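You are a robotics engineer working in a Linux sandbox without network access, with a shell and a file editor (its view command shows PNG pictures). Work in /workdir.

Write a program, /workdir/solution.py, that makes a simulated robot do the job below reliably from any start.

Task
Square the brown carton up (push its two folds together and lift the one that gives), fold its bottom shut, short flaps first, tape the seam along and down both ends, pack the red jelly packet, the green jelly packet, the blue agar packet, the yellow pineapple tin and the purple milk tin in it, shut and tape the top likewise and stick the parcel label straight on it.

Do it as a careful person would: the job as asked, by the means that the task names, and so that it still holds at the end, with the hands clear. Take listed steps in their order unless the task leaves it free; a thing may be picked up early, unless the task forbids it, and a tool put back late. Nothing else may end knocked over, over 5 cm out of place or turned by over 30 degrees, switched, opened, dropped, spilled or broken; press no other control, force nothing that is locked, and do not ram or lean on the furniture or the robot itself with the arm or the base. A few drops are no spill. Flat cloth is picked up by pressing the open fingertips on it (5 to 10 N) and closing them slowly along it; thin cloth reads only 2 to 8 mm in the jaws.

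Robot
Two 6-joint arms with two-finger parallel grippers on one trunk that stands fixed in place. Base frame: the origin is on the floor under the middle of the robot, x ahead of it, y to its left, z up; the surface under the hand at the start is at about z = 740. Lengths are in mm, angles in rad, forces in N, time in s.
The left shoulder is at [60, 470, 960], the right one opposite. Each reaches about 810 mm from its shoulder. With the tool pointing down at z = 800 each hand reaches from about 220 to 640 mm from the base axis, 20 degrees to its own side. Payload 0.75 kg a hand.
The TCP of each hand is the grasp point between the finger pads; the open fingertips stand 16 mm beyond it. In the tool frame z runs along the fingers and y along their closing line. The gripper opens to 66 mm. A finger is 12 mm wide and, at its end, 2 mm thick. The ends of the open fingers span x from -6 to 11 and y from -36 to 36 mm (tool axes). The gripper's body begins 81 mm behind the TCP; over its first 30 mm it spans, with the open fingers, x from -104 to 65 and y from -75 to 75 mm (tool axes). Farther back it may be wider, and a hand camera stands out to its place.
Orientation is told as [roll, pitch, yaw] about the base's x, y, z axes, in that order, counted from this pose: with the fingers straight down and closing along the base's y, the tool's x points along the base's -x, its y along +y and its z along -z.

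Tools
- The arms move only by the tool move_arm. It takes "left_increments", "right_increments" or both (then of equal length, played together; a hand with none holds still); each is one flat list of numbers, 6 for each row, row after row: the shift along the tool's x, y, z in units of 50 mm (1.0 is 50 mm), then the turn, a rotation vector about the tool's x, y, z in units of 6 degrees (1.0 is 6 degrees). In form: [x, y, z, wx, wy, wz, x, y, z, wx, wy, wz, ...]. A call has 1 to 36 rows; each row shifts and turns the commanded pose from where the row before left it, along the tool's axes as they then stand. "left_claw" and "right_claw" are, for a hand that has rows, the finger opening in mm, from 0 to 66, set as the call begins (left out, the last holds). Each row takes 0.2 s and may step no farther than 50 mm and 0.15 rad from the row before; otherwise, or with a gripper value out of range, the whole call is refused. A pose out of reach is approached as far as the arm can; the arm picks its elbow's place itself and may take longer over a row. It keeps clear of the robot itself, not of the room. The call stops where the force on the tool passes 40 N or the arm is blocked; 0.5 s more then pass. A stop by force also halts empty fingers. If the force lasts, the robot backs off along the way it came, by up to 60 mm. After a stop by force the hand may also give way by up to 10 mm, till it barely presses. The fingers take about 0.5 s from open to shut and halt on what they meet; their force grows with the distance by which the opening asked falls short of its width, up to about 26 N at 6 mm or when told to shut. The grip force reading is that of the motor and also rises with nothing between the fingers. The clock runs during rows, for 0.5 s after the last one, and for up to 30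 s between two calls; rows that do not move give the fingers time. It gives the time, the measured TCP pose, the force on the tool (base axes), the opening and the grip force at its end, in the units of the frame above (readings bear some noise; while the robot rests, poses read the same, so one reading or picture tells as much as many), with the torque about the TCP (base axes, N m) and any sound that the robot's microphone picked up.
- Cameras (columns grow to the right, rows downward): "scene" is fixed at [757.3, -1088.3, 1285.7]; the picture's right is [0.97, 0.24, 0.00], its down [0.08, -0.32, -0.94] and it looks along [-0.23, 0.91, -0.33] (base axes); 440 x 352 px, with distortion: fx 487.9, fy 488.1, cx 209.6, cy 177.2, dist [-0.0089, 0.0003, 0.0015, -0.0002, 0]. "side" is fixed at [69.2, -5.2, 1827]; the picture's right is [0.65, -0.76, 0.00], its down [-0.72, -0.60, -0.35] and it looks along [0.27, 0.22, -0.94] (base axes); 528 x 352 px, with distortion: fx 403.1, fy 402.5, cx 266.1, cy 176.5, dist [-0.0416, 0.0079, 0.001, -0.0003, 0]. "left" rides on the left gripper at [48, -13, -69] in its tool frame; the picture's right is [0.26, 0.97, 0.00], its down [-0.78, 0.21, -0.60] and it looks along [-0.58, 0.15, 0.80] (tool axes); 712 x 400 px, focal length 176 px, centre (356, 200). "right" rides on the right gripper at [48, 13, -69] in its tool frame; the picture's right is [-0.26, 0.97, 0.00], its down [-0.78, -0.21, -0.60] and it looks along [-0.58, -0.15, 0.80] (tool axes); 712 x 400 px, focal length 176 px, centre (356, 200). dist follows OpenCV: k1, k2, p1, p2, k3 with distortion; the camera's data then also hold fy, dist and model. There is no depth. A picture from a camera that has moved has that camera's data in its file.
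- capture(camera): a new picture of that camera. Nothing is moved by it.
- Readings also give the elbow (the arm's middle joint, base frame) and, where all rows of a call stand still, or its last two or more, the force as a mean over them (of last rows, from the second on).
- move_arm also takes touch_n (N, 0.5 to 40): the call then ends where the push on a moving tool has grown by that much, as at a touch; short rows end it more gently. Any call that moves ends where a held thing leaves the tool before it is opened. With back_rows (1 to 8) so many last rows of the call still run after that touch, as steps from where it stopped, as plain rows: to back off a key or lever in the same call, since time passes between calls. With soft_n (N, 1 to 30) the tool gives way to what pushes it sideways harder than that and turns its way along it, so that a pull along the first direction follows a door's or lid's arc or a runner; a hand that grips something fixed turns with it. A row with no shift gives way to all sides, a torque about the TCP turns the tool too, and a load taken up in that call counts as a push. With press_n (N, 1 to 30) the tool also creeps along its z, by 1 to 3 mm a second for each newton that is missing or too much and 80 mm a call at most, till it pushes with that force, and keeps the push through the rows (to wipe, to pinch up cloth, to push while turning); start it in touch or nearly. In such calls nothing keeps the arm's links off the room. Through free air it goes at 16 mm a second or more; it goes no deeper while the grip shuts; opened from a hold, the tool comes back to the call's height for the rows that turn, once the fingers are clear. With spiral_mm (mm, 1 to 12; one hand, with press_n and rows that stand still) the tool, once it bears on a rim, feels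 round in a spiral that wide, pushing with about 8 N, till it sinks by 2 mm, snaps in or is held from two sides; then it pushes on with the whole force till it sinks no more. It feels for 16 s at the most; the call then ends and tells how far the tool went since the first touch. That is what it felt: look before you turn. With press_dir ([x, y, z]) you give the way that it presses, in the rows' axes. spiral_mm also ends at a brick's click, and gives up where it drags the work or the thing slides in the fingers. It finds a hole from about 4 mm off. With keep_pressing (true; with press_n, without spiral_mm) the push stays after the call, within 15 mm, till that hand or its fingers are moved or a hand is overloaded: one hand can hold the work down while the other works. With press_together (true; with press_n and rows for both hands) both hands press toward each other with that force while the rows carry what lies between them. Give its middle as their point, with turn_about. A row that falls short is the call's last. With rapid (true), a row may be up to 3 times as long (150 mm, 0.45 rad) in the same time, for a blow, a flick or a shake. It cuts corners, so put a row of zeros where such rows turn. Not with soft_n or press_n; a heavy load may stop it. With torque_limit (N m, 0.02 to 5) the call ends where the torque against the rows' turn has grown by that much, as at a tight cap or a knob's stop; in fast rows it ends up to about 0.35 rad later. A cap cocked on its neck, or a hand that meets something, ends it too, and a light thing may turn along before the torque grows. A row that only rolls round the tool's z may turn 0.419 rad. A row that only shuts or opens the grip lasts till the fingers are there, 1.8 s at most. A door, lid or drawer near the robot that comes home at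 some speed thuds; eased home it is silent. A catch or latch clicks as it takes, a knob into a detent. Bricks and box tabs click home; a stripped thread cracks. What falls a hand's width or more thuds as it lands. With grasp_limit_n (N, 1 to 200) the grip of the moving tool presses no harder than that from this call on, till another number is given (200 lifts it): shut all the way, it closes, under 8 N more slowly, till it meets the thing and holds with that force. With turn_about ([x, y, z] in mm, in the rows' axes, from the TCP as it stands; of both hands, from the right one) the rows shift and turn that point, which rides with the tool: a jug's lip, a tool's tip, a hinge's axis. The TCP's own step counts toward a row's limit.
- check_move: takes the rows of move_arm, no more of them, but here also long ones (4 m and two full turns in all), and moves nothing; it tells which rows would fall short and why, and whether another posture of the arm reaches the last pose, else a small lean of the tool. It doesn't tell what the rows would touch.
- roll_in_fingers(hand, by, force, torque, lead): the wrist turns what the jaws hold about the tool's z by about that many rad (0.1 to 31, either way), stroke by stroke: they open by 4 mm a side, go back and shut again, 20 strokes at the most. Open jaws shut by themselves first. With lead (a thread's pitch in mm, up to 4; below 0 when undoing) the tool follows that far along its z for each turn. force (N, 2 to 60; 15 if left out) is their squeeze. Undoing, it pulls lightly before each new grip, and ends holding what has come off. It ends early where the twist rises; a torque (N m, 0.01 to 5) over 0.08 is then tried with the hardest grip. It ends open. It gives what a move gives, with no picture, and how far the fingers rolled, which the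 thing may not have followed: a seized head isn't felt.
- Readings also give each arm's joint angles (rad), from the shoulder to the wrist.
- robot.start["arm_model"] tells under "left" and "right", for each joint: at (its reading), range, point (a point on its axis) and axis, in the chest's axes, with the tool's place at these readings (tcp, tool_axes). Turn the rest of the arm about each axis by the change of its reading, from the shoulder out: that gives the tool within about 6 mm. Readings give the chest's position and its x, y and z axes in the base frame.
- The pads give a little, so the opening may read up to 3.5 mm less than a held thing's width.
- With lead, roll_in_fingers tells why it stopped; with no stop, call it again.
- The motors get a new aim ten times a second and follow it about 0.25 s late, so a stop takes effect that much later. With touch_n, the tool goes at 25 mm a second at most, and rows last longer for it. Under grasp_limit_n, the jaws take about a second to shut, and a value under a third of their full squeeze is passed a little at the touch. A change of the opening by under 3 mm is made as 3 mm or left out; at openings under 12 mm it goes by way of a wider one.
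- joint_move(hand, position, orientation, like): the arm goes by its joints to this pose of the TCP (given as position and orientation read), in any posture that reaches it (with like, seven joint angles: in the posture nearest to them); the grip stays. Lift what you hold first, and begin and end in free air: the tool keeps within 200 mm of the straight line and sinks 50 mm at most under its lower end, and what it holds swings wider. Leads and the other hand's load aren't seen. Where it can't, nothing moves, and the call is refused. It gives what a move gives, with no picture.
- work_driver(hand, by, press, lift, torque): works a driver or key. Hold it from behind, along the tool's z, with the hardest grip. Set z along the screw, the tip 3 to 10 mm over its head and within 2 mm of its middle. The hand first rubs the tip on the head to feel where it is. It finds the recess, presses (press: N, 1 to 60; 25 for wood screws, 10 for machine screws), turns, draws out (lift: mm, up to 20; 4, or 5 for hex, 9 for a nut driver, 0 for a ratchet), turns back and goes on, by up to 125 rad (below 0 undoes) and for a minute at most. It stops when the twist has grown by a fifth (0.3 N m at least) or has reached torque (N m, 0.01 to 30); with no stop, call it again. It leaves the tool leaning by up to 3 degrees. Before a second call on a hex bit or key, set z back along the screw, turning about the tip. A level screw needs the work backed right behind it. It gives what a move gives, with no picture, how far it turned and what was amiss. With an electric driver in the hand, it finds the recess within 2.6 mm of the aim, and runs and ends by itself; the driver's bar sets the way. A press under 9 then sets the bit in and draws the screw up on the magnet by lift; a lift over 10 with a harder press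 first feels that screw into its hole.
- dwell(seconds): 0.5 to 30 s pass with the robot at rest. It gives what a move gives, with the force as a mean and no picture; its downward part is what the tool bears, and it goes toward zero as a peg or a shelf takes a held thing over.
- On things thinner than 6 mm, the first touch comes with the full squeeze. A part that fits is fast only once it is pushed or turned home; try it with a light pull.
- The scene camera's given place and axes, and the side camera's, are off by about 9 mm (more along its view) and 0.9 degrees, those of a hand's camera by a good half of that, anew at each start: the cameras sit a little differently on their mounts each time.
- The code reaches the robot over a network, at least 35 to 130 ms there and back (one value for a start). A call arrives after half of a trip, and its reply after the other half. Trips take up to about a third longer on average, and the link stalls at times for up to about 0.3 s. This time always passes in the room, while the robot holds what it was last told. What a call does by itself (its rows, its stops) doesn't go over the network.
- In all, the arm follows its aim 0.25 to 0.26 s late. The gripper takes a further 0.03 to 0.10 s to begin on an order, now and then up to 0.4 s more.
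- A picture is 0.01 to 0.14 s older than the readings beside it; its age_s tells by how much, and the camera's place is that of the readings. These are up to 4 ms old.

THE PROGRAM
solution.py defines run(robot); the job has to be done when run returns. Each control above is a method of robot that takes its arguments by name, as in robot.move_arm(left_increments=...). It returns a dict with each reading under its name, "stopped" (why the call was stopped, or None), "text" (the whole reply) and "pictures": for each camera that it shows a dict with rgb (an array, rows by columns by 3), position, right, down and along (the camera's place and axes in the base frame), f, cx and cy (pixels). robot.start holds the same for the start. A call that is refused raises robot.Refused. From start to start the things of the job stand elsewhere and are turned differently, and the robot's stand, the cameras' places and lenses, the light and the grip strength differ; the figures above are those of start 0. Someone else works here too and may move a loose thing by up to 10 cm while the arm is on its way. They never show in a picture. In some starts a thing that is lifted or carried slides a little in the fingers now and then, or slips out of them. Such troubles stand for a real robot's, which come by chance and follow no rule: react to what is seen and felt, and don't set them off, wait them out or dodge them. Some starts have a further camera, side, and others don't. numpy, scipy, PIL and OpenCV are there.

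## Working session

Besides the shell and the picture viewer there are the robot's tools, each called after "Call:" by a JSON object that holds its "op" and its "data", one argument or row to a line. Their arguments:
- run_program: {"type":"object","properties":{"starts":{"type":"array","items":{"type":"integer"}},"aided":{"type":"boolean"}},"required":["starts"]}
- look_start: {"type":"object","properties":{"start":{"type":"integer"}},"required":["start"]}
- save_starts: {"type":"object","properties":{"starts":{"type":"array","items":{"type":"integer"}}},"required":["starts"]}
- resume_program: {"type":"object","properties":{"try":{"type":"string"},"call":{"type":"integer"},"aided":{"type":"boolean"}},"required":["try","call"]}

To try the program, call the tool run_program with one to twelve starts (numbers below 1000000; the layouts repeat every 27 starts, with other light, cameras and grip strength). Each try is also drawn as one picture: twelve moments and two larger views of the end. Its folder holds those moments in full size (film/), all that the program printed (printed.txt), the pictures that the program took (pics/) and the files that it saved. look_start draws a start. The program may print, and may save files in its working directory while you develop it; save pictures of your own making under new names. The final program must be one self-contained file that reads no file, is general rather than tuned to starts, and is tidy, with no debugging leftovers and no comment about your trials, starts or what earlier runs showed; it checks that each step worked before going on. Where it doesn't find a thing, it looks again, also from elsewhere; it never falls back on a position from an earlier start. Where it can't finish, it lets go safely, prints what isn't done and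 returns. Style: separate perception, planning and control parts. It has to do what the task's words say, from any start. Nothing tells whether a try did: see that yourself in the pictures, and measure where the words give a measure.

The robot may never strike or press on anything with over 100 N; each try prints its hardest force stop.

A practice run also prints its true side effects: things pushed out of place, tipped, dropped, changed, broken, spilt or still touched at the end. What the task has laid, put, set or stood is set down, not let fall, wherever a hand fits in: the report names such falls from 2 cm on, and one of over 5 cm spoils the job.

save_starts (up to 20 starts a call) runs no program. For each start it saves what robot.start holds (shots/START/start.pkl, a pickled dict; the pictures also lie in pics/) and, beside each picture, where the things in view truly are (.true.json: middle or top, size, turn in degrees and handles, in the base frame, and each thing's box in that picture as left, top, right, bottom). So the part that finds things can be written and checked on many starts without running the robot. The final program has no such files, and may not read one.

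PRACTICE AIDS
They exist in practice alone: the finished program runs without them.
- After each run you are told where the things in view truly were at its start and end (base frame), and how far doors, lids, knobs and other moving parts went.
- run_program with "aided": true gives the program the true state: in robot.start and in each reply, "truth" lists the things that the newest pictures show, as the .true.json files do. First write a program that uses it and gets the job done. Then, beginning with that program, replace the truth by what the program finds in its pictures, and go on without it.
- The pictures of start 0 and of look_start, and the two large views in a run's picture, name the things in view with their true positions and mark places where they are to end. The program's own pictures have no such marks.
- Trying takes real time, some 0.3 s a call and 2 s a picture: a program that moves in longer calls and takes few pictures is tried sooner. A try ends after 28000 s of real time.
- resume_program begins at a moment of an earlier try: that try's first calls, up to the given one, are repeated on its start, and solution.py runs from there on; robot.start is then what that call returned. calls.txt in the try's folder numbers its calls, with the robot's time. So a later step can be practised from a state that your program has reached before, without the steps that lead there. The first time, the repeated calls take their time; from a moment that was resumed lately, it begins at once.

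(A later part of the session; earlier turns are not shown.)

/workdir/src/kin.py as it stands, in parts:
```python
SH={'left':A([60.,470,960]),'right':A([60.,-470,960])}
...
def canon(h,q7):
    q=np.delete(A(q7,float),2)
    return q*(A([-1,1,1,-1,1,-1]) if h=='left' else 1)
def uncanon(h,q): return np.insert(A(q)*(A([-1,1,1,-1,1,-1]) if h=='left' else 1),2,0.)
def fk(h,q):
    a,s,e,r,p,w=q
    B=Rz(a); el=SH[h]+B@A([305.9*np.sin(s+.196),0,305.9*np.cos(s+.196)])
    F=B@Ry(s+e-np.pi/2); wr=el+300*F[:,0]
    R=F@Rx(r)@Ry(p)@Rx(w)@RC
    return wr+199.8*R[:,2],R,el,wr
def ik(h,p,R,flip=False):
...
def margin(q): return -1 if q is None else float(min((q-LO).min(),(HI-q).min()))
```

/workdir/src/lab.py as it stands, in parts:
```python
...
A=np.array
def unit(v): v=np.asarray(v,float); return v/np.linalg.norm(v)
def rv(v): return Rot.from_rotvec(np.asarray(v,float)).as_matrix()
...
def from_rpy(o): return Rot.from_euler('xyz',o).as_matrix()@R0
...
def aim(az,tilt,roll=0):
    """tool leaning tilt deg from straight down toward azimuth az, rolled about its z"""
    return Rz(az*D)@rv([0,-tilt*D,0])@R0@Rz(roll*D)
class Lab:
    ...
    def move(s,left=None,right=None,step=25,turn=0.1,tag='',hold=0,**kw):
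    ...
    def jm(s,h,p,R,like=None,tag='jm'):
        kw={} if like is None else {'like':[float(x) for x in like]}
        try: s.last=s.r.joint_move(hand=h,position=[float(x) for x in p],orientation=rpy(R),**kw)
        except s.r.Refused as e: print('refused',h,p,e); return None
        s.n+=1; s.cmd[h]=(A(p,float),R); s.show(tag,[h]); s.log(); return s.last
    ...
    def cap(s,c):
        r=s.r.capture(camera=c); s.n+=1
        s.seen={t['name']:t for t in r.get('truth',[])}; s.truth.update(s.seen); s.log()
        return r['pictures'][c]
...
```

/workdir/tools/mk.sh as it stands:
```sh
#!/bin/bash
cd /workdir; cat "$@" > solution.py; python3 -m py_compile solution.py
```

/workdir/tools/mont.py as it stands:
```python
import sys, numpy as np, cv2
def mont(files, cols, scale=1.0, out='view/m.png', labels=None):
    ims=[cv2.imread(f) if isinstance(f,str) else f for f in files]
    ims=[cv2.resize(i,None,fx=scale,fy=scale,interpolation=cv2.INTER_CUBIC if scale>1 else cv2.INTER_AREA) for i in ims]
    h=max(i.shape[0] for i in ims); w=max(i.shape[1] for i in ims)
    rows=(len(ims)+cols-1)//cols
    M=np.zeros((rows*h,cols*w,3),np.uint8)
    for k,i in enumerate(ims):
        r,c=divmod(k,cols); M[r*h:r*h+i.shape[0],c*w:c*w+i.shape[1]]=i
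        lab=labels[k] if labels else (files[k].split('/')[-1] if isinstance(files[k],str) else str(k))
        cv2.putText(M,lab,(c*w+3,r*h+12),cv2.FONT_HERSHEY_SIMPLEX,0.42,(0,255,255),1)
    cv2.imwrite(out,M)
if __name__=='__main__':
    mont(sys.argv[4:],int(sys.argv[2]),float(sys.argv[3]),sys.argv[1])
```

View /workdir/view/a.png

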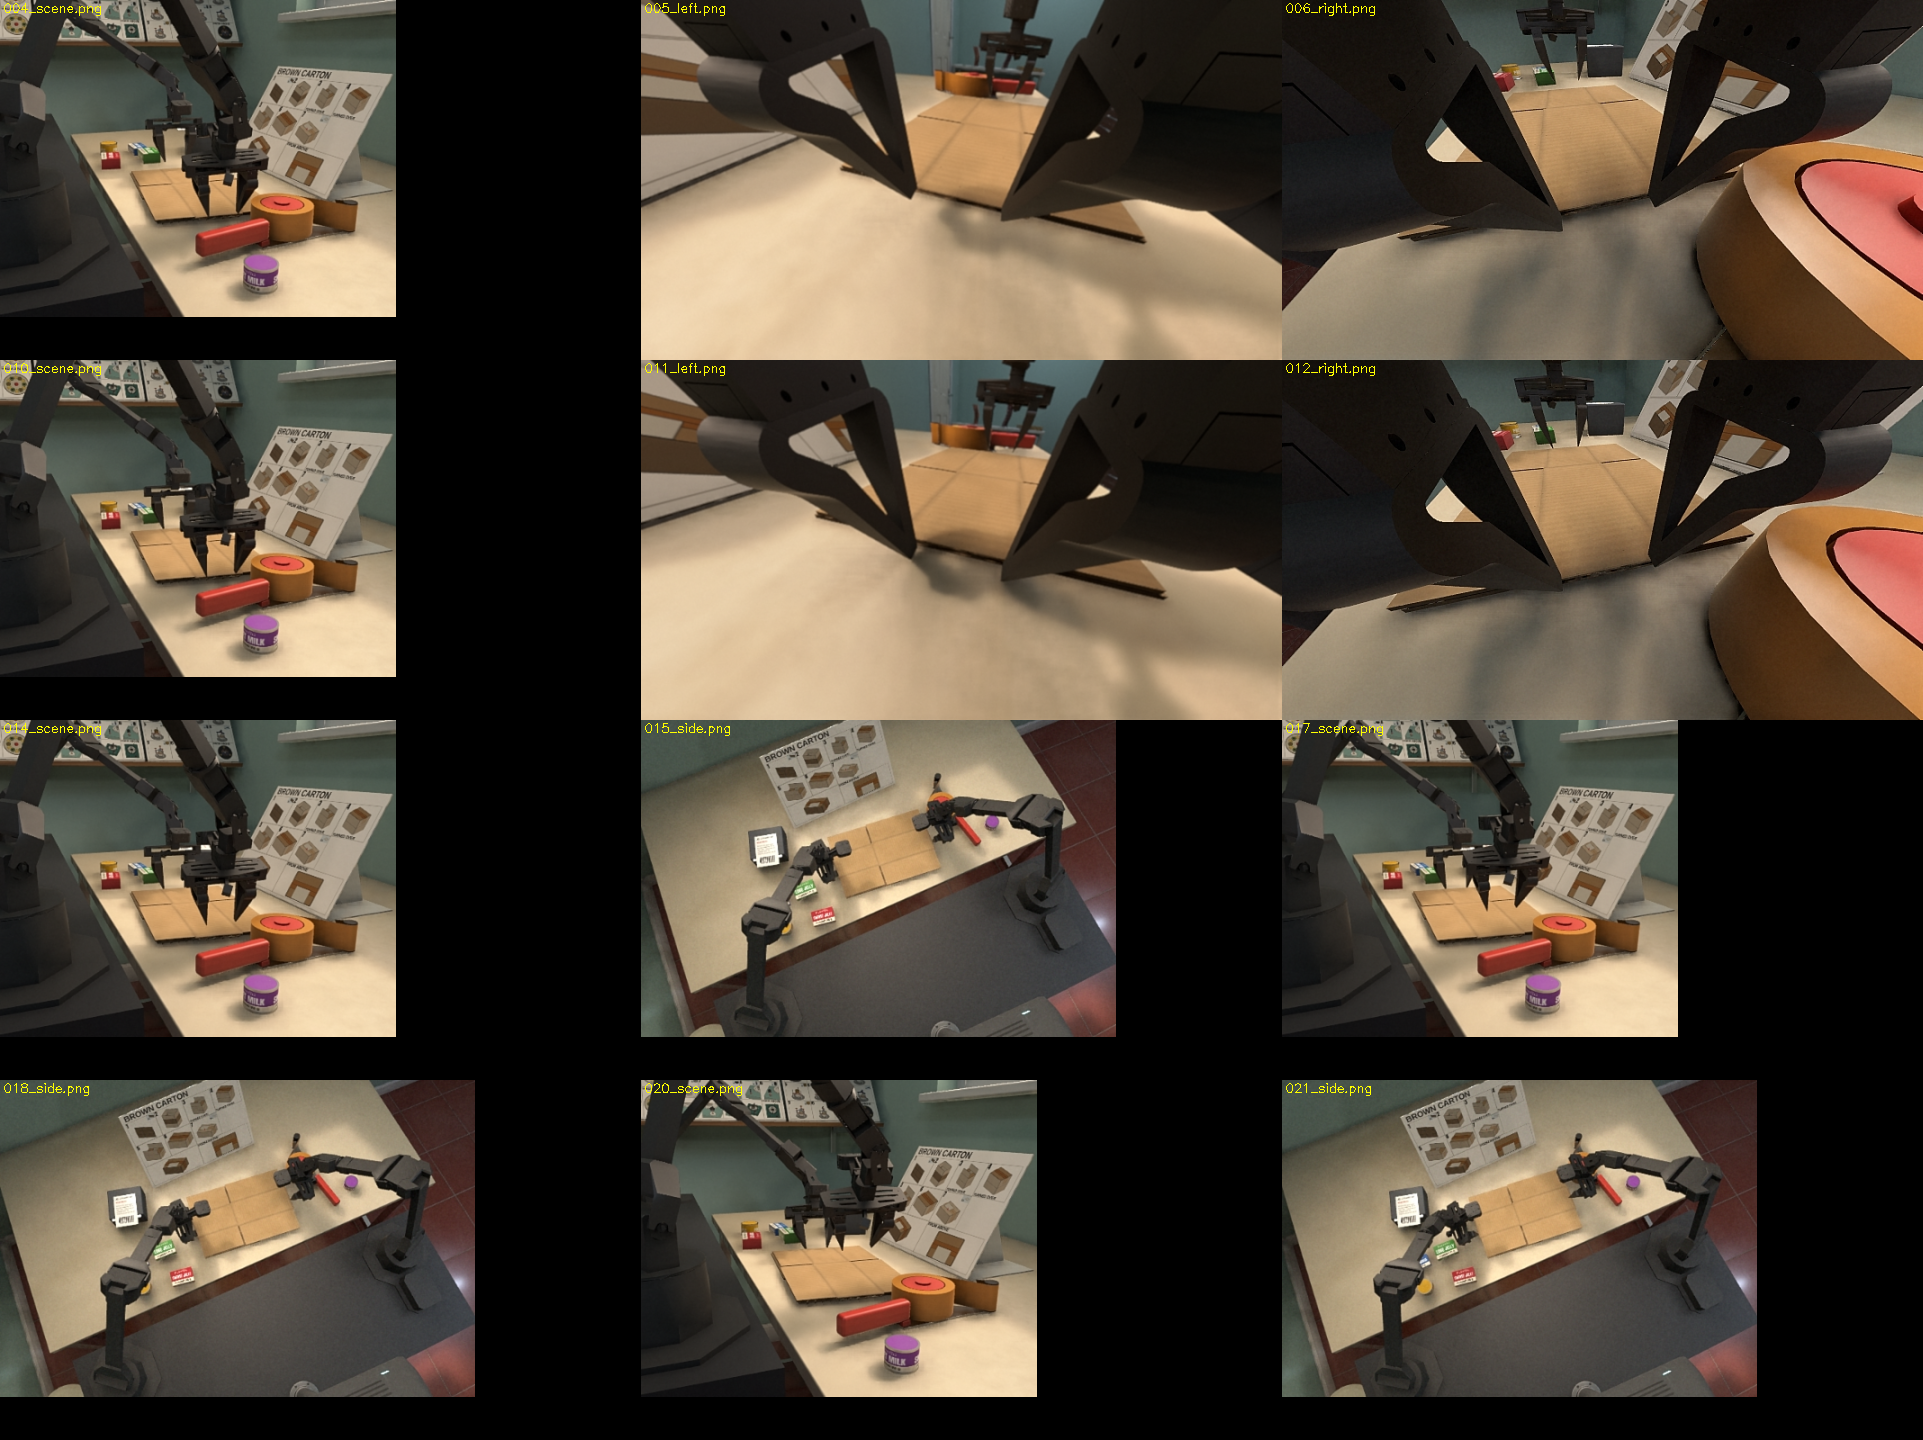

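```bash
cd /workdir; cat > tools/fric.py <<'EOF'
import sys,glob
exec(open('/workdir/src/lab.py').read()); exec(open('/workdir/src/kin.py').read())
np.set_printoptions(precision=1,suppress=True)
for run in sys.argv[1:]:
    f=open(glob.glob(f'/workdir/runs/{int(run):03d}_*')[0]+'/state.pkl','rb'); prev={}
    while True:
        try: n,c,r=pickle.load(f)
        except EOFError: break
        for h in SH:
            q=canon(h,r[h+'_joint angles']); qc=ik(h,*c[h],q[4]<0)
            if qc is None: continue
            if h in prev and np.abs(qc-prev[h]).max()>.002:
                print(n,h[0],' '.join('%s%5.1f'%('+' if d>0 else '-',e) for d,e in zip(qc-prev[h],(qc-q)*1000)),A(r[h+'_force']))
            prev[h]=qc
EOF
python3 tools/fric.py 5 | head -30;python3 tools/fric.py 4 | sed -n '1,22p;29,50p'
```

```text
2 l - -3.9 +  2.5 + 17.7 - -3.6 --14.5 +  1.2 [ 0.  -0.1  3. ]
2 r - -2.2 + 11.6 +  2.0 +-12.4 - -5.1 -  2.4 [ 1.2 -0.4  1.8]
6 l +  0.7 + -1.4 -  0.0 - -1.6 - -0.4 + -0.4 [-3.4  1.9  1.4]
7 r + -0.8 +  0.3 -  0.2 +  1.3 + -0.5 - -1.4 [-1.4 -0.4 -2.1]
8 l - -1.3 +  3.1 --15.7 +  5.2 + 12.1 - -9.3 [-5.2  4.1 -1.3]
8 r +  2.9 +  6.4 - -6.0 - -5.2 +  5.0 +  1.8 [-3.  -1.3 -1.7]
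12 r - -1.9 - -8.6 +  6.2 +  4.2 +  4.6 - -6.2 [ 6.2  3.7 -4.6]
15 r - -1.8 - -6.9 +  1.6 + -0.5 + 10.2 -  1.7 [ 5.5  3.2 -3.8]
18 l +  0.5 - -6.4 +  4.0 - -3.8 - -1.1 +  1.5 [ 6.2 -3.   0.6]
18 r - -3.6 - -1.8 - -4.5 +  3.2 +  9.7 - -2.7 [ 5.3  2.7 -4.2]
21 l +  3.9 +  9.5 +  7.5 - -1.8 +  3.2 +  3.9 [ 1.  -1.3  2.3]
21 r +  3.2 - -3.4 - -5.2 +  5.5 +  3.5 - -0.7 [ 4.1  1.6 -4.4]
24 l +  7.4 + 15.8 +  1.6 -  1.5 + 11.5 + -0.5 [ 2.2 -1.   2.5]
24 r +  2.1 + 19.2 - -9.7 + 11.1 -  1.1 --10.1 [-4.2 -2.8  1.6]
27 r +  0.8 + 17.4 - -9.8 -  1.7 -  2.8 +  1.8 [-6.1 -3.6  0.5]
30 r +  1.0 + 17.4 --13.1 -  3.8 -  2.6 +  0.7 [-4.6 -3.9  1.1]
33 r - -2.2 - -8.8 +  3.7 + -1.7 +  8.3 -  1.9 [ 6.9  3.6 -4. ]
5 r - -0.5 --31.5 - -9.3 -  0.0 +  0.4 - -0.5 [ 4.2  2.5 -3.7]
6 r - -0.5 --32.3 --13.6 -  0.0 + -0.5 - -0.5 [ 0.3  0.1 -3.9]
7 r - -0.5 --29.8 --14.2 -  0.0 +  0.6 - -0.5 [ 2.3  2.3 -4.5]
8 r - -0.5 --30.0 --18.2 -  0.0 +  5.9 - -0.5 [ 0.9  1.6 -5.4]
9 r - -0.5 +-26.8 + -4.2 -  0.0 - -2.4 - -0.5 [8.5 7.4 0.6]
10 r - -0.5 +-23.3 + -2.6 -  0.0 - -1.5 - -0.5 [5.9 3.7 1.7]
11 r - -0.5 +-19.5 + -0.3 -  0.0 - -2.6 + -0.5 [4.8 4.1 1.6]
12 r - -0.5 +-15.6 +  3.7 -  0.0 - -5.6 - -0.5 [3.3 2.7 1.7]
13 r - -2.1 + -5.2 --17.0 -  0.0 +  1.8 - -2.1 [-7.2 -4.3 -0.7]
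14 r - -4.6 + -3.6 --15.2 -  0.0 +  4.4 - -3.6 [-8.4 -6.2 -1.3]
15 r +  1.9 --17.2 + -5.0 -  0.0 - -2.2 +  2.9 [5.3 4.2 1.3]
16 r +  2.5 --30.6 + -1.3 -  0.0 - -3.6 +  4.5 [ 9.1  6.4 -0.3]
17 r +  3.3 +-19.5 --16.9 -  0.0 +  1.9 +  4.3 [-0.6  0.8 -2.4]
18 r +  3.0 + -9.2 --13.8 -  0.0 +  3.7 +  5.0 [-5.7 -4.4 -2.7]
19 r - -3.7 --19.5 +  2.1 -  0.0 - -4.1 - -1.7 [4.3 4.1 1.3]
20 r - -0.5 --29.6 +  1.7 -  0.0 - -3.6 - -2.5 [7.6 7.4 0.3]
21 r - -7.5 - -9.3 +  3.7 -  2.1 --10.8 - -9.5 [2.5 1.  2.9]
22 r - -4.7 + -9.1 --10.3 + 10.7 + -2.7 --11.4 [-9.5 -2.7  0.5]
31 r + 85.1 -395.3 --930.8 - 47.0 +848.1 +245.6 [ 6.9  4.7 -3.2]
33 r - -0.9 - -2.1 + -0.1 - -2.7 - -0.2 +  2.3 [ 0.4 -0.5  0.9]
35 r -  1.3 +  6.3 --10.7 + -5.0 +  4.0 --10.3 [-5.4 -3.4  0.8]
36 r - -2.1 +  4.1 - -9.0 +  4.8 -  2.3 --19.0 [-7.1 -2.2  1.8]
48 l +  2.2 --23.8 +  8.5 - -6.7 +  0.5 +  8.7 [ 9.9 -3.6 -0.8]
49 l +  1.8 + 12.0 + 14.7 --10.9 + 13.1 + 19.2 [2.8 0.4 2.6]
51 l - -5.1 +  5.5 - -5.4 + 14.6 -  0.4 --13.1 [-7.5 -0.7  0.8]
```

```bash
cd /workdir; cat > /tmp/t.py <<'EOF'
exec(open('/workdir/src/lab.py').read()); exec(open('/workdir/src/kin.py').read())
np.set_printoptions(precision=2,suppress=True)
for s in range(0,27,2):
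    r=pickle.load(open(f'/workdir/shots/{s}/start.pkl','rb')); out=[]
    for h in SH:
        c=r['pictures'][h]; p=A(r[h+'_position']); R=from_rpy(r[h+'_orientation'])
        out.append(f"{np.round(R.T@(c['position']-p))} {R.T@c['along']} f={c['f']} {c['cx']},{c['cy']} {c.get('dist','')} {c['rgb'].shape[:2]}")
    print(s,*out, [np.round(r['pictures'][c]['position']).tolist() for c in('scene',)])
EOF
python3 /tmp/t.py
python3 -c "
import sys,cv2; sys.path.insert(0,'tools')
from mont import mont
mont([cv2.rotate(cv2.imread(f'shots/{i}/pics/000_{h}.png'),cv2.ROTATE_180) for i,h in zip(range(12,27),['left','right']*8)],3,0.7,'view/a.png',[str(i) for i in range(12,27)])"
```

```text
0 [ 48. -13. -70.] [-0.58  0.15  0.8 ] f=175.8 356.0,200.0  (400, 712) [ 48.  13. -70.] [-0.58 -0.15  0.8 ] f=175.8 356.0,200.0  (400, 712) [[757.0, -1088.0, 1286.0]]
2 [ 47. -13. -70.] [-0.58  0.15  0.8 ] f=175.8 356.0,200.0  (400, 712) [ 48.  13. -70.] [-0.58 -0.15  0.8 ] f=175.8 356.0,200.0  (400, 712) [[-404.0, -669.0, 1239.0]]
4 [ 49. -13. -70.] [-0.58  0.15  0.8 ] f=175.8 356.0,200.0  (400, 712) [ 48.  13. -70.] [-0.58 -0.15  0.8 ] f=175.8 356.0,200.0  (400, 712) [[78.0, 775.0, 1206.0]]
6 [ 49. -13. -71.] [-0.58  0.15  0.8 ] f=175.8 356.0,200.0  (400, 712) [ 48.  13. -70.] [-0.58 -0.15  0.8 ] f=175.8 356.0,200.0  (400, 712) [[152.0, 855.0, 1284.0]]
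8 [ 48. -13. -70.] [-0.58  0.15  0.8 ] f=175.8 356.0,200.0  (400, 712) [ 48.  13. -70.] [-0.58 -0.15  0.8 ] f=175.8 356.0,200.0  (400, 712) [[201.0, -9.0, 1824.0]]
10 [ 47. -12. -68.] [-0.58  0.15  0.8 ] f=175.8 356.0,200.0  (400, 712) [ 48.  13. -70.] [-0.58 -0.15  0.8 ] f=175.8 356.0,200.0  (400, 712) [[125.0, -326.0, 1800.0]]
12 [ 47. -13. -70.] [-0.58  0.15  0.8 ] f=175.8 356.0,200.0  (400, 712) [ 48.  13. -70.] [-0.58 -0.15  0.8 ] f=175.8 356.0,200.0  (400, 712) [[22.0, -835.0, 1117.0]]
14 [ 47. -13. -70.] [-0.58  0.15  0.8 ] f=175.8 356.0,200.0  (400, 712) [ 48.  13. -70.] [-0.58 -0.15  0.8 ] f=175.8 356.0,200.0  (400, 712) [[-256.0, -567.0, 1067.0]]
16 [ 47. -12. -70.] [-0.58  0.15  0.8 ] f=175.8 356.0,200.0  (400, 712) [ 48.  12. -70.] [-0.58 -0.15  0.8 ] f=175.8 356.0,200.0  (400, 712) [[272.0, -915.0, 1098.0]]
18 [ 48. -12. -70.] [-0.58  0.15  0.8 ] f=175.8 356.0,200.0  (400, 712) [ 47.  13. -70.] [-0.58 -0.15  0.8 ] f=175.8 356.0,200.0  (400, 712) [[100.0, 938.0, 1271.0]]
20 [ 48. -14. -70.] [-0.58  0.15  0.8 ] f=175.8 356.0,200.0  (400, 712) [ 48.  13. -70.] [-0.58 -0.15  0.8 ] f=175.8 356.0,200.0  (400, 712) [[-107.0, 882.0, 1312.0]]
22 [ 48. -12. -70.] [-0.58  0.15  0.8 ] f=175.8 356.0,200.0  (400, 712) [ 48.  13. -70.] [-0.58 -0.15  0.8 ] f=175.8 356.0,200.0  (400, 712) [[703.0, -1284.0, 1372.0]]
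24 [ 47. -12. -70.] [-0.58  0.15  0.8 ] f=175.8 356.0,200.0  (400, 712) [ 47.  12. -69.] [-0.58 -0.15  0.8 ] f=175.8 356.0,200.0  (400, 712) [[54.0, 908.0, 1244.0]]
26 [ 49. -12. -70.] [-0.58  0.15  0.8 ] f=175.8 356.0,200.0  (400, 712) [ 45.  12. -67.] [-0.58 -0.15  0.8 ] f=175.8 356.0,200.0  (400, 712) [[220.0, -939.0, 1134.0]]
```

View /workdir/view/a.png

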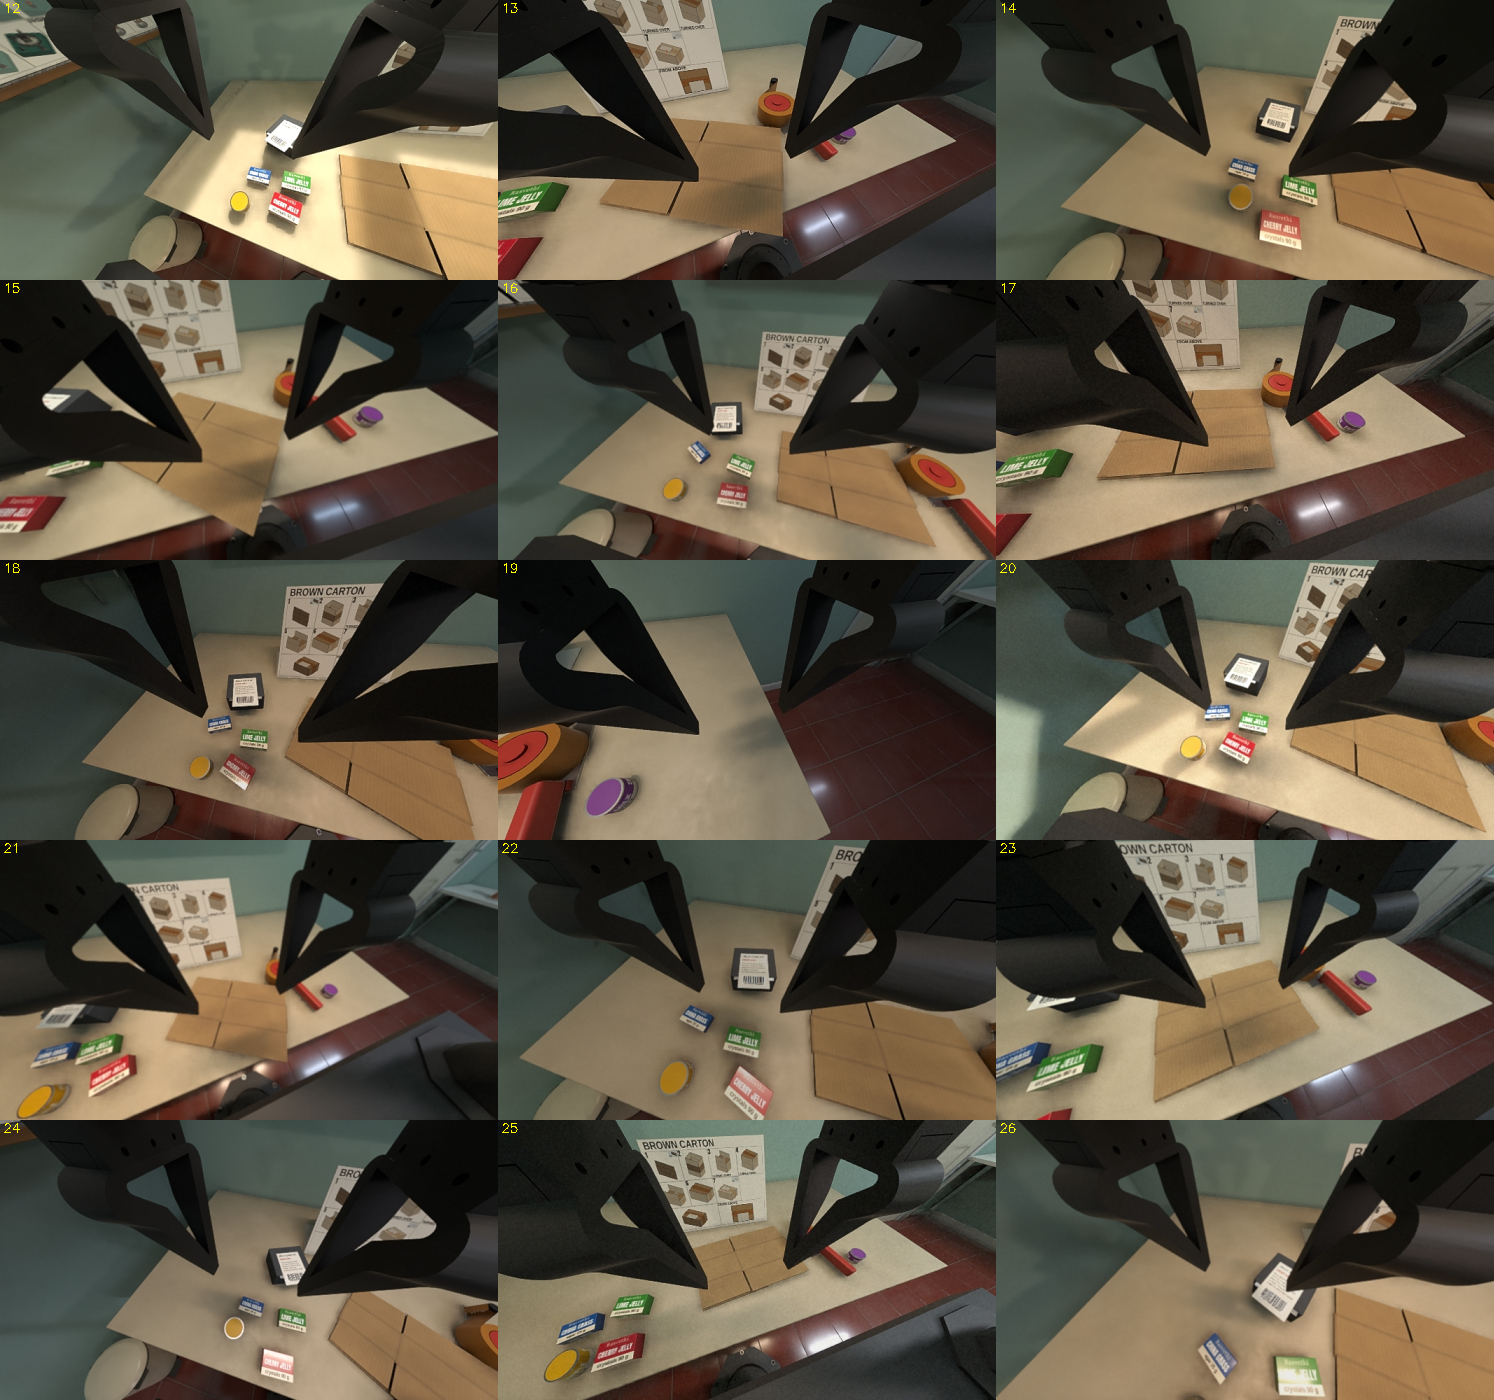

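```bash
cd /workdir; cat > exp/cal.py <<'EOF'
def run(robot):
    L=Lab(robot); rng=np.random.default_rng(1)
    t=L.truth['brown carton inside']; yaw=t['yaw']; U=A([np.cos(yaw*D),np.sin(yaw*D),0]); V=np.cross([0,0,1],U)
    C=A(t['top'][:2]+[745.])+40*V+75*U
    park={'left':(300,560,1020),'right':(300,-560,1020)}
    for h in park: L.jm(h,park[h],aim(0,10))
    for h in park:
        k=0
        while k<26:
            tgt=C+rng.normal(0,25,3)*[1,1,0]
            az=np.arctan2(*(C-SH[h])[[1,0]])/D+rng.uniform(-70,70); R=aim(az,rng.uniform(0,80),rng.uniform(-180,180) if k%2 else rng.uniform(-50,50))
            p=tgt-rng.uniform(130,300)*unit(R@A([0.05,rng.uniform(-.2,.2),1.]))
            q=ik(h,p,R)
            if margin(q)<.15 or p[2]<850 or p[0]>560 or p[0]<230 or q[4]<.15: continue
            body=[p+R@A([x,y,-81]) for x in(-110,65) for y in(-75,75)]+[fk(h,q)[3]-[0,0,50]]
            if min(b[2] for b in body)<870 or max(b[0] for b in body)>640: continue
            d=rng.normal(0,8,3); w=rv(rng.normal(0,.04,3))
            if L.jm(h,p+d+[0,0,15],w@R,like=uncanon(h,q)) is None: continue
            L.move(**{h:(p,R)}); L.cap(h); k+=1
        L.jm(h,park[h],aim(0,10))
EOF
tools/mk.sh src/lab.py src/kin.py exp/cal.py
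```

```text
(no output)
```

Call:
{"op": "run_program", "data": {
  "starts": [1,7],
  "aided": true
}}

```text
start 1: the program ran to its end; ended at 178 s after 160 calls; force stops 0; side effects: none; picture: runs/006_start1/film.png
truly, at the start (base frame, mm): brown carton middle [428.0, 71.0, 742.0], turned -84.0 degrees; red jelly packet middle [325.0, 339.0, 755.0], turned -96.0 degrees; brown carton inside top [388.0, 67.0, 818.0], turned -84.0 degrees; green jelly packet middle [415.0, 306.0, 755.0], turned -100.0 degrees; blue agar packet middle [400.0, 415.0, 752.0], turned -94.0 degrees; yellow pineapple tin middle [330.0, 453.0, 758.0], turned -93.0 degrees; purple milk tin middle [373.0, -392.0, 757.0], turned -99.0 degrees; parcel label middle [529.0, 343.0, 815.0], turned -97.0 degrees; brown carton back bottom flap middle [359.0, -86.0, 751.0], turned to 0.0 degrees (shut 90.0, open 0.0); brown carton right bottom flap middle [366.0, -116.0, 744.0], turned to -0.0 degrees (shut 90.0, open 0.0); brown carton back wall middle [442.0, -78.0, 751.0], turned to 178.0 degrees (shut 90.0, open 0.0); brown carton front bottom flap middle [344.0, 63.0, 742.0], turned to 0.0 degrees (shut 90.0, open 0.0); brown carton left bottom flap middle [345.0, 93.0, 748.0], turned to 0.0 degrees (shut 90.0, open 0.0); brown carton right wall middle [445.0, -108.0, 744.0], turned to 2.0 degrees (shut 90.0, open 0.0); brown carton left wall middle [425.0, 101.0, 748.0], turned to 2.0 degrees (shut 90.0, open 0.0); brown carton back top flap middle [526.0, -70.0, 751.0], turned to 0.0 degrees (shut 90.0, open 0.0)
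truly, at the end (base frame, mm): red jelly packet middle [325.0, 339.0, 755.0], turned -96.0 degrees; brown carton inside top [388.0, 67.0, 818.0], turned -84.0 degrees; green jelly packet middle [415.0, 306.0, 755.0], turned -100.0 degrees; blue agar packet middle [400.0, 415.0, 752.0], turned -94.0 degrees; yellow pineapple tin middle [330.0, 453.0, 758.0], turned -93.0 degrees; purple milk tin middle [373.0, -392.0, 757.0], turned -99.0 degrees; parcel label middle [529.0, 343.0, 815.0], turned -97.0 degrees; label feeder middle [555.0, 339.0, 777.0], turned -97.0 degrees; red tape gun middle [460.0, -265.0, 769.0], turned 10.0 degrees
truly, parts that move: brown carton back bottom flap turns from 90 (shut) to 0 (open) degrees: 0 at the start, 0 to 0 on the way, 0 at the end; brown carton right bottom flap turns from 90 (shut) to 0 (open) degrees: -0 at the start, -0 to -0 on the way, -0 at the end; brown carton back wall turns from 90 (shut) to 0 (open) degrees: 178 at the start, 178 to 178 on the way, 178 at the end; brown carton front bottom flap turns from 90 (shut) to 0 (open) degrees: 0 at the start, 0 to 0 on the way, 0 at the end; brown carton left bottom flap turns from 90 (shut) to 0 (open) degrees: 0 at the start, 0 to 0 on the way, 0 at the end; brown carton right wall turns from 90 (shut) to 0 (open) degrees: 2 at the start, 2 to 2 on the way, 2 at the end; brown carton left wall turns from 90 (shut) to 0 (open) degrees: 2 at the start, 2 to 2 on the way, 2 at the end; brown carton back top flap turns from 90 (shut) to 0 (open) degrees: 0 at the start, 0 to 0 on the way, 0 at the end
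r=[-1.5  0.9  0.2] F=[ 5.   7.  -0.8] g=66.1/0.0 q=[0.95, -0.02, 2.1, 0.08, 0.43, -0.17]  
#137  t=150.5 r p=[ 318.3 -132.1  942.9] e=[-1.3 -0.6 -3.4] er=[-0.6  0.2  0.1] F=[1.2 2.7 2.6] g=66.1/0.1 q=[0.88, -0.02, 2.15, 0.19, 0.39, -0.33]  
#139 jm t=153.1 r p=[356.3  -5.1 913.1] e=[-1.6 -4.  -8.7] er=[-0.8  0.7 -0.5] F=[ -3.1 -10.2   0.4] g=66.1/0.1 q=[1.18, 0.59, 1.29, -0.57, 1.1, -2.66]  
#140  t=154.1 r p=[358.9  -7.9 904.5] e=[-1.4 -1.3 -9.5] er=[-0.9  0.2 -0.2] F=[1.8 4.7 0.7] g=66.1/0.0 q=[1.15, 0.59, 1.3, -0.51, 1.07, -2.79]  
#142 jm t=157.3 r p=[ 247.6 -173.5  969.2] e=[-0.3 -0.1 -6.2] er=[-1.2  0.5 -0. ] F=[ 3.2  6.  -0.3] g=66.1/0.0 q=[1.13, -0.33, 2.41, -0.57, 0.41, 0.42]  
#143  t=158.1 r p=[ 249.  -178.9  959.8] e=[ 0.6 -2.  -2.6] er=[-0.4  0.3 -0.6] F=[0.8 1.3 2.5] g=66.1/0.0 q=[1.13, -0.33, 2.46, -0.75, 0.36, 0.65]  
#145 jm t=161.1 r p=[371.3 -78.1 906.1] e=[-3.9 -2.6 -7.9] er=[-0.9  0.6 -0. ] F=[-4.9 -5.8 -1.1] g=66.1/0.0 q=[0.88, 0.29, 1.81, 0.08, 0.53, -2.12]  
#146  t=161.9 r p=[381.1 -77.5 889.2] e=[-1.  -0.7 -3.3] er=[-1.   0.1  0.6] F=[-0.4  1.3  3.9] g=66.1/0.0 q=[0.84, 0.32, 1.85, 0.26, 0.42, -2.26]  
#148 jm t=164.6 r p=[408.2 -35.  881.6] e=[-2.1 -4.5 -8.9] er=[-1.   0.7  0. ] F=[-6.6 -7.9 -0.3] g=66.1/0.0 q=[0.86, 0.52, 1.49, 0.16, 0.7, 0.2]  
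#149  t=165.3 r p=[408.1 -39.7 864.1] e=[ -1.   -4.1 -17.8] er=[-1.6  1.6 -0.2] F=[ 7.4  7.7 -3.1] g=66.1/0.1 q=[0.87, 0.52, 1.57, 0.13, 0.57, 0.22]  
#151 jm t=167.4 r p=[ 343.  -254.8  912.6] e=[-1.3  0.1 -7.2] er=[-0.8  1.   0.4] F=[ 6.7  3.8 -2.5] g=66.1/0.0 q=[0.34, -0.08, 2.41, 1.17, 0.63, -0.01]  
#152  t=168.2 r p=[ 347.4 -262.4  906.1] e=[ 0.2 -0.7 -0.6] er=[-0.4  0.1  0. ] F=[0.5 0.9 3. ] g=66.1/0.0 q=[0.3, -0.05, 2.44, 1.29, 0.64, -0.15]  
#154 jm t=171.3 r p=[324.5 -76.3 912. ] e=[-1.8 -4.9 -7.6] er=[-1.1  0.6 -0. ] F=[-3.2 -6.8  1.1] g=66.1/0.0 q=[1.13, 0.24, 1.89, -0.66, 0.64, 0.61]  
#155  t=172.3 r p=[320.8 -71.4 890.3] e=[ 0.3 -1.8 -2.2] er=[-0.4  0.5 -0.5] F=[0.  0.8 3.2] g=66.1/0.1 q=[1.15, 0.27, 1.96, -0.88, 0.52, 0.84]  
#157 jm t=174.5 r p=[400.6 -63.9 871.3] e=[-5.  -4.  -8.8] er=[-1.2  0.9  0.1] F=[-5.3 -5.5  1.1] g=66.1/0.1 q=[0.84, 0.42, 1.77, 0.24, 0.39, 0.67]  
#158  t=175.3 r p=[407.2 -70.1 857.2] e=[-4.  -2.9 -6.8] er=[-0.6  0.7  0.3] F=[-3.6 -3.8  1. ] g=66.1/0.0 q=[0.82, 0.45, 1.77, 0.28, 0.38, 0.61]  
#160 jm t=177.6 r p=[ 301.9 -559.8 1016.3] e=[ 1.9  0.2 -3.7] er=[ 0.4  0.8 -0. ] F=[ 5.  -2.4  2.2] g=66.1/0.1 q=[-0.41, -0.42, 2.14, 0.07, 1.28, -0.43]

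start 7: the program ran to its end; ended at 189 s after 161 calls; force stops 0; side effects: none; picture: runs/006_start7/film.png
truly, at the start (base frame, mm): brown carton middle [440.0, -13.0, 742.0], turned -96.0 degrees; red jelly packet middle [299.0, 198.0, 755.0], turned -99.0 degrees; brown carton inside top [401.0, -9.0, 818.0], turned -96.0 degrees; green jelly packet middle [414.0, 221.0, 755.0], turned -92.0 degrees; blue agar packet middle [407.0, 323.0, 752.0], turned -88.0 degrees; yellow pineapple tin middle [320.0, 332.0, 758.0], turned -97.0 degrees; purple milk tin middle [369.0, -496.0, 757.0], turned -90.0 degrees; parcel label middle [583.0, 287.0, 815.0], turned -105.0 degrees; brown carton back bottom flap middle [341.0, -153.0, 751.0], turned to 0.0 degrees (shut 90.0, open 0.0); brown carton front bottom flap middle [357.0, -4.0, 742.0], turned to 0.0 degrees (shut 90.0, open 0.0); brown carton left bottom flap middle [364.0, 26.0, 748.0], turned to 0.0 degrees (shut 90.0, open 0.0); brown carton back wall middle [425.0, -162.0, 751.0], turned to 178.0 degrees (shut 90.0, open 0.0); brown carton right bottom flap middle [342.0, -183.0, 744.0], turned to -0.0 degrees (shut 90.0, open 0.0); brown carton left wall middle [444.0, 17.0, 748.0], turned to 2.0 degrees (shut 90.0, open 0.0); brown carton right wall middle [421.0, -192.0, 744.0], turned to 2.0 degrees (shut 90.0, open 0.0); brown carton back top flap middle [508.0, -171.0, 751.0], turned to 0.0 degrees (shut 90.0, open 0.0)
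truly, at the end (base frame, mm): red jelly packet middle [299.0, 198.0, 755.0], turned -99.0 degrees; brown carton inside top [401.0, -9.0, 818.0], turned -96.0 degrees; green jelly packet middle [414.0, 221.0, 755.0], turned -92.0 degrees; blue agar packet middle [407.0, 323.0, 752.0], turned -88.0 degrees; yellow pineapple tin middle [320.0, 332.0, 758.0], turned -97.0 degrees; purple milk tin middle [369.0, -496.0, 757.0], turned -90.0 degrees; parcel label middle [583.0, 287.0, 815.0], turned -105.0 degrees; red tape gun middle [460.0, -365.0, 769.0], turned 10.0 degrees; cooker leaflet middle [370.0, 939.0, 1213.0], turned 0.0 degrees
truly, parts that move: brown carton back bottom flap turns from 90 (shut) to 0 (open) degrees: 0 at the start, 0 to 0 on the way, 0 at the end; brown carton front bottom flap turns from 90 (shut) to 0 (open) degrees: 0 at the start, 0 to 0 on the way, 0 at the end; brown carton left bottom flap turns from 90 (shut) to 0 (open) degrees: 0 at the start, 0 to 0 on the way, 0 at the end; brown carton back wall turns from 90 (shut) to 0 (open) degrees: 178 at the start, 178 to 178 on the way, 178 at the end; brown carton right bottom flap turns from 90 (shut) to 0 (open) degrees: -0 at the start, -0 to -0 on the way, -0 at the end; brown carton left wall turns from 90 (shut) to 0 (open) degrees: 2 at the start, 2 to 2 on the way, 2 at the end; brown carton right wall turns from 90 (shut) to 0 (open) degrees: 2 at the start, 2 to 2 on the way, 2 at the end; brown carton back top flap turns from 90 (shut) to 0 (open) degrees: 0 at the start, 0 to 0 on the way, 0 at the end
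1.8  1.5 -0.2] F=[ 1.2  0.8 -4.2] g=66.1/0.0 q=[0.68, 0.22, 1.74, 0.15, 0.92, 0.06]  
#137  t=164.8 r p=[ 403.4 -167.3  934.4] e=[-4.2 -2.  -6.4] er=[-0.6  0.7  0.3] F=[-5.4 -3.9 -2.5] g=66.1/0.1 q=[0.68, 0.24, 1.71, 0.13, 0.94, 0.06]  
#139 jm t=167.5 r p=[ 454.9 -151.7  943.4] e=[-3.4 -1.3 -7.2] er=[-0.8  0.6  0.5] F=[-6.7 -3.1 -0.9] g=66.1/0.1 q=[0.56, 0.51, 1.26, 0.31, 1.32, 2.59]  
#140  t=168.3 r p=[ 455.  -144.9  929. ] e=[-3.2 -2.8 -5.9] er=[-0.7  0.8  0.3] F=[-4.7 -3.5  0.6] g=66.1/0.0 q=[0.58, 0.53, 1.26, 0.28, 1.29, 2.65]  
#142 jm t=171.6 r p=[ 390.7 -106.8  862.3] e=[ -2.2  -3.2 -15.9] er=[-1.6  1.5 -0.2] F=[ 5.4  8.  -2.7] g=66.1/0.1 q=[0.83, 0.33, 1.95, 0.04, 0.28, -0.65]  
#143  t=172.4 r p=[ 390.  -109.   859.8] e=[-0.8 -1.9 -6.1] er=[-0.5  1.  -0.5] F=[2.3 2.  1.3] g=66.1/0.1 q=[0.85, 0.33, 1.98, -0.23, 0.24, -0.3]  
#145 jm t=174.9 r p=[ 474.4 -193.2 1010.5] e=[-1.1 -1.2 -8.2] er=[-0.6  0.7 -0. ] F=[-9.5 -3.4 -2.5] g=66.1/0.1 q=[0.42, 0.5, 1.08, 0.44, 1.59, -1.7]  
#146  t=175.7 r p=[ 480.5 -186.6 1011.7] e=[-1.8 -0.7 -7.8] er=[-0.8  0.9 -0.3] F=[-9.8 -3.6 -2.5] g=66.1/0.1 q=[0.42, 0.53, 1.03, 0.46, 1.6, -1.76]  
#148 jm t=177.6 r p=[ 377.7 -131.8 1009.1] e=[  0.4   0.3 -14.3] er=[-1.5  1.5 -0.1] F=[7.4 7.7 2. ] g=66.1/0.0 q=[0.86, 0.28, 1.37, -0.1, 1.37, -0.47]  
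#149  t=178.6 r p=[ 378.2 -142.1  974.9] e=[ -1.1  -0.5 -13.4] er=[-1.8  1.2 -0.3] F=[6.4 7.3 0.5] g=66.1/0.1 q=[0.82, 0.22, 1.58, -0.06, 1.13, -0.6]  
#151 jm t=180.3 r p=[259.8 -78.3 986. ] e=[ -0.4   1.  -12.6] er=[-1.5  0.8 -0. ] F=[ 2.3  8.4 -2.1] g=66.1/0.1 q=[1.39, 0.2, 1.72, -0.74, 1.2, 0.55]  
#152  t=181.2 r p=[262.4 -74.4 977.1] e=[-0.5 -0.4 -5.4] er=[-1.3 -0.1  0.3] F=[0.1 3.5 1.8] g=66.1/0.2 q=[1.37, 0.2, 1.73, -0.71, 1.14, 0.59]  
#154 jm t=183.1 r p=[386.8 -95.  890. ] e=[-2.2 -3.4 -7.3] er=[-0.9  0.5 -0.3] F=[-4.2 -7.9  0.2] g=66.1/0.0 q=[0.84, 0.53, 1.37, 0.04, 1.19, -0.82]  
#155  t=183.9 r p=[ 383.1 -105.   868.3] e=[-2.3 -1.6 -9.8] er=[-1.3  0.8 -0.1] F=[3.7 4.  0.2] g=66.1/0.0 q=[0.82, 0.53, 1.45, 0.08, 1.12, -0.84]  
#157 jm t=185.6 r p=[446.8 -50.6 908.5] e=[-4.  -0.9 -8.9] er=[-0.9  0.8  0.1] F=[-9.7 -9.3 -2.1] g=66.1/0.1 q=[0.8, 0.8, 0.84, 0.06, 1.43, -1.12]  
#158  t=186.6 r p=[444.1 -41.9 885.2] e=[-2.3 -0.5 -4.1] er=[-0.6  0.4  0.3] F=[1.2 0.1 2.6] g=66.1/0.0 q=[0.8, 0.83, 0.87, 0.12, 1.37, -1.11]  
#160 jm t=188.9 r p=[ 300.  -559.1 1016. ] e=[ 0.   0.9 -4. ] er=[0.4 1.1 0.4] F=[ 5.5 -1.3  2. ] g=66.1/0.1 q=[-0.41, -0.42, 2.14, 0.07, 1.28, -0.43]
```

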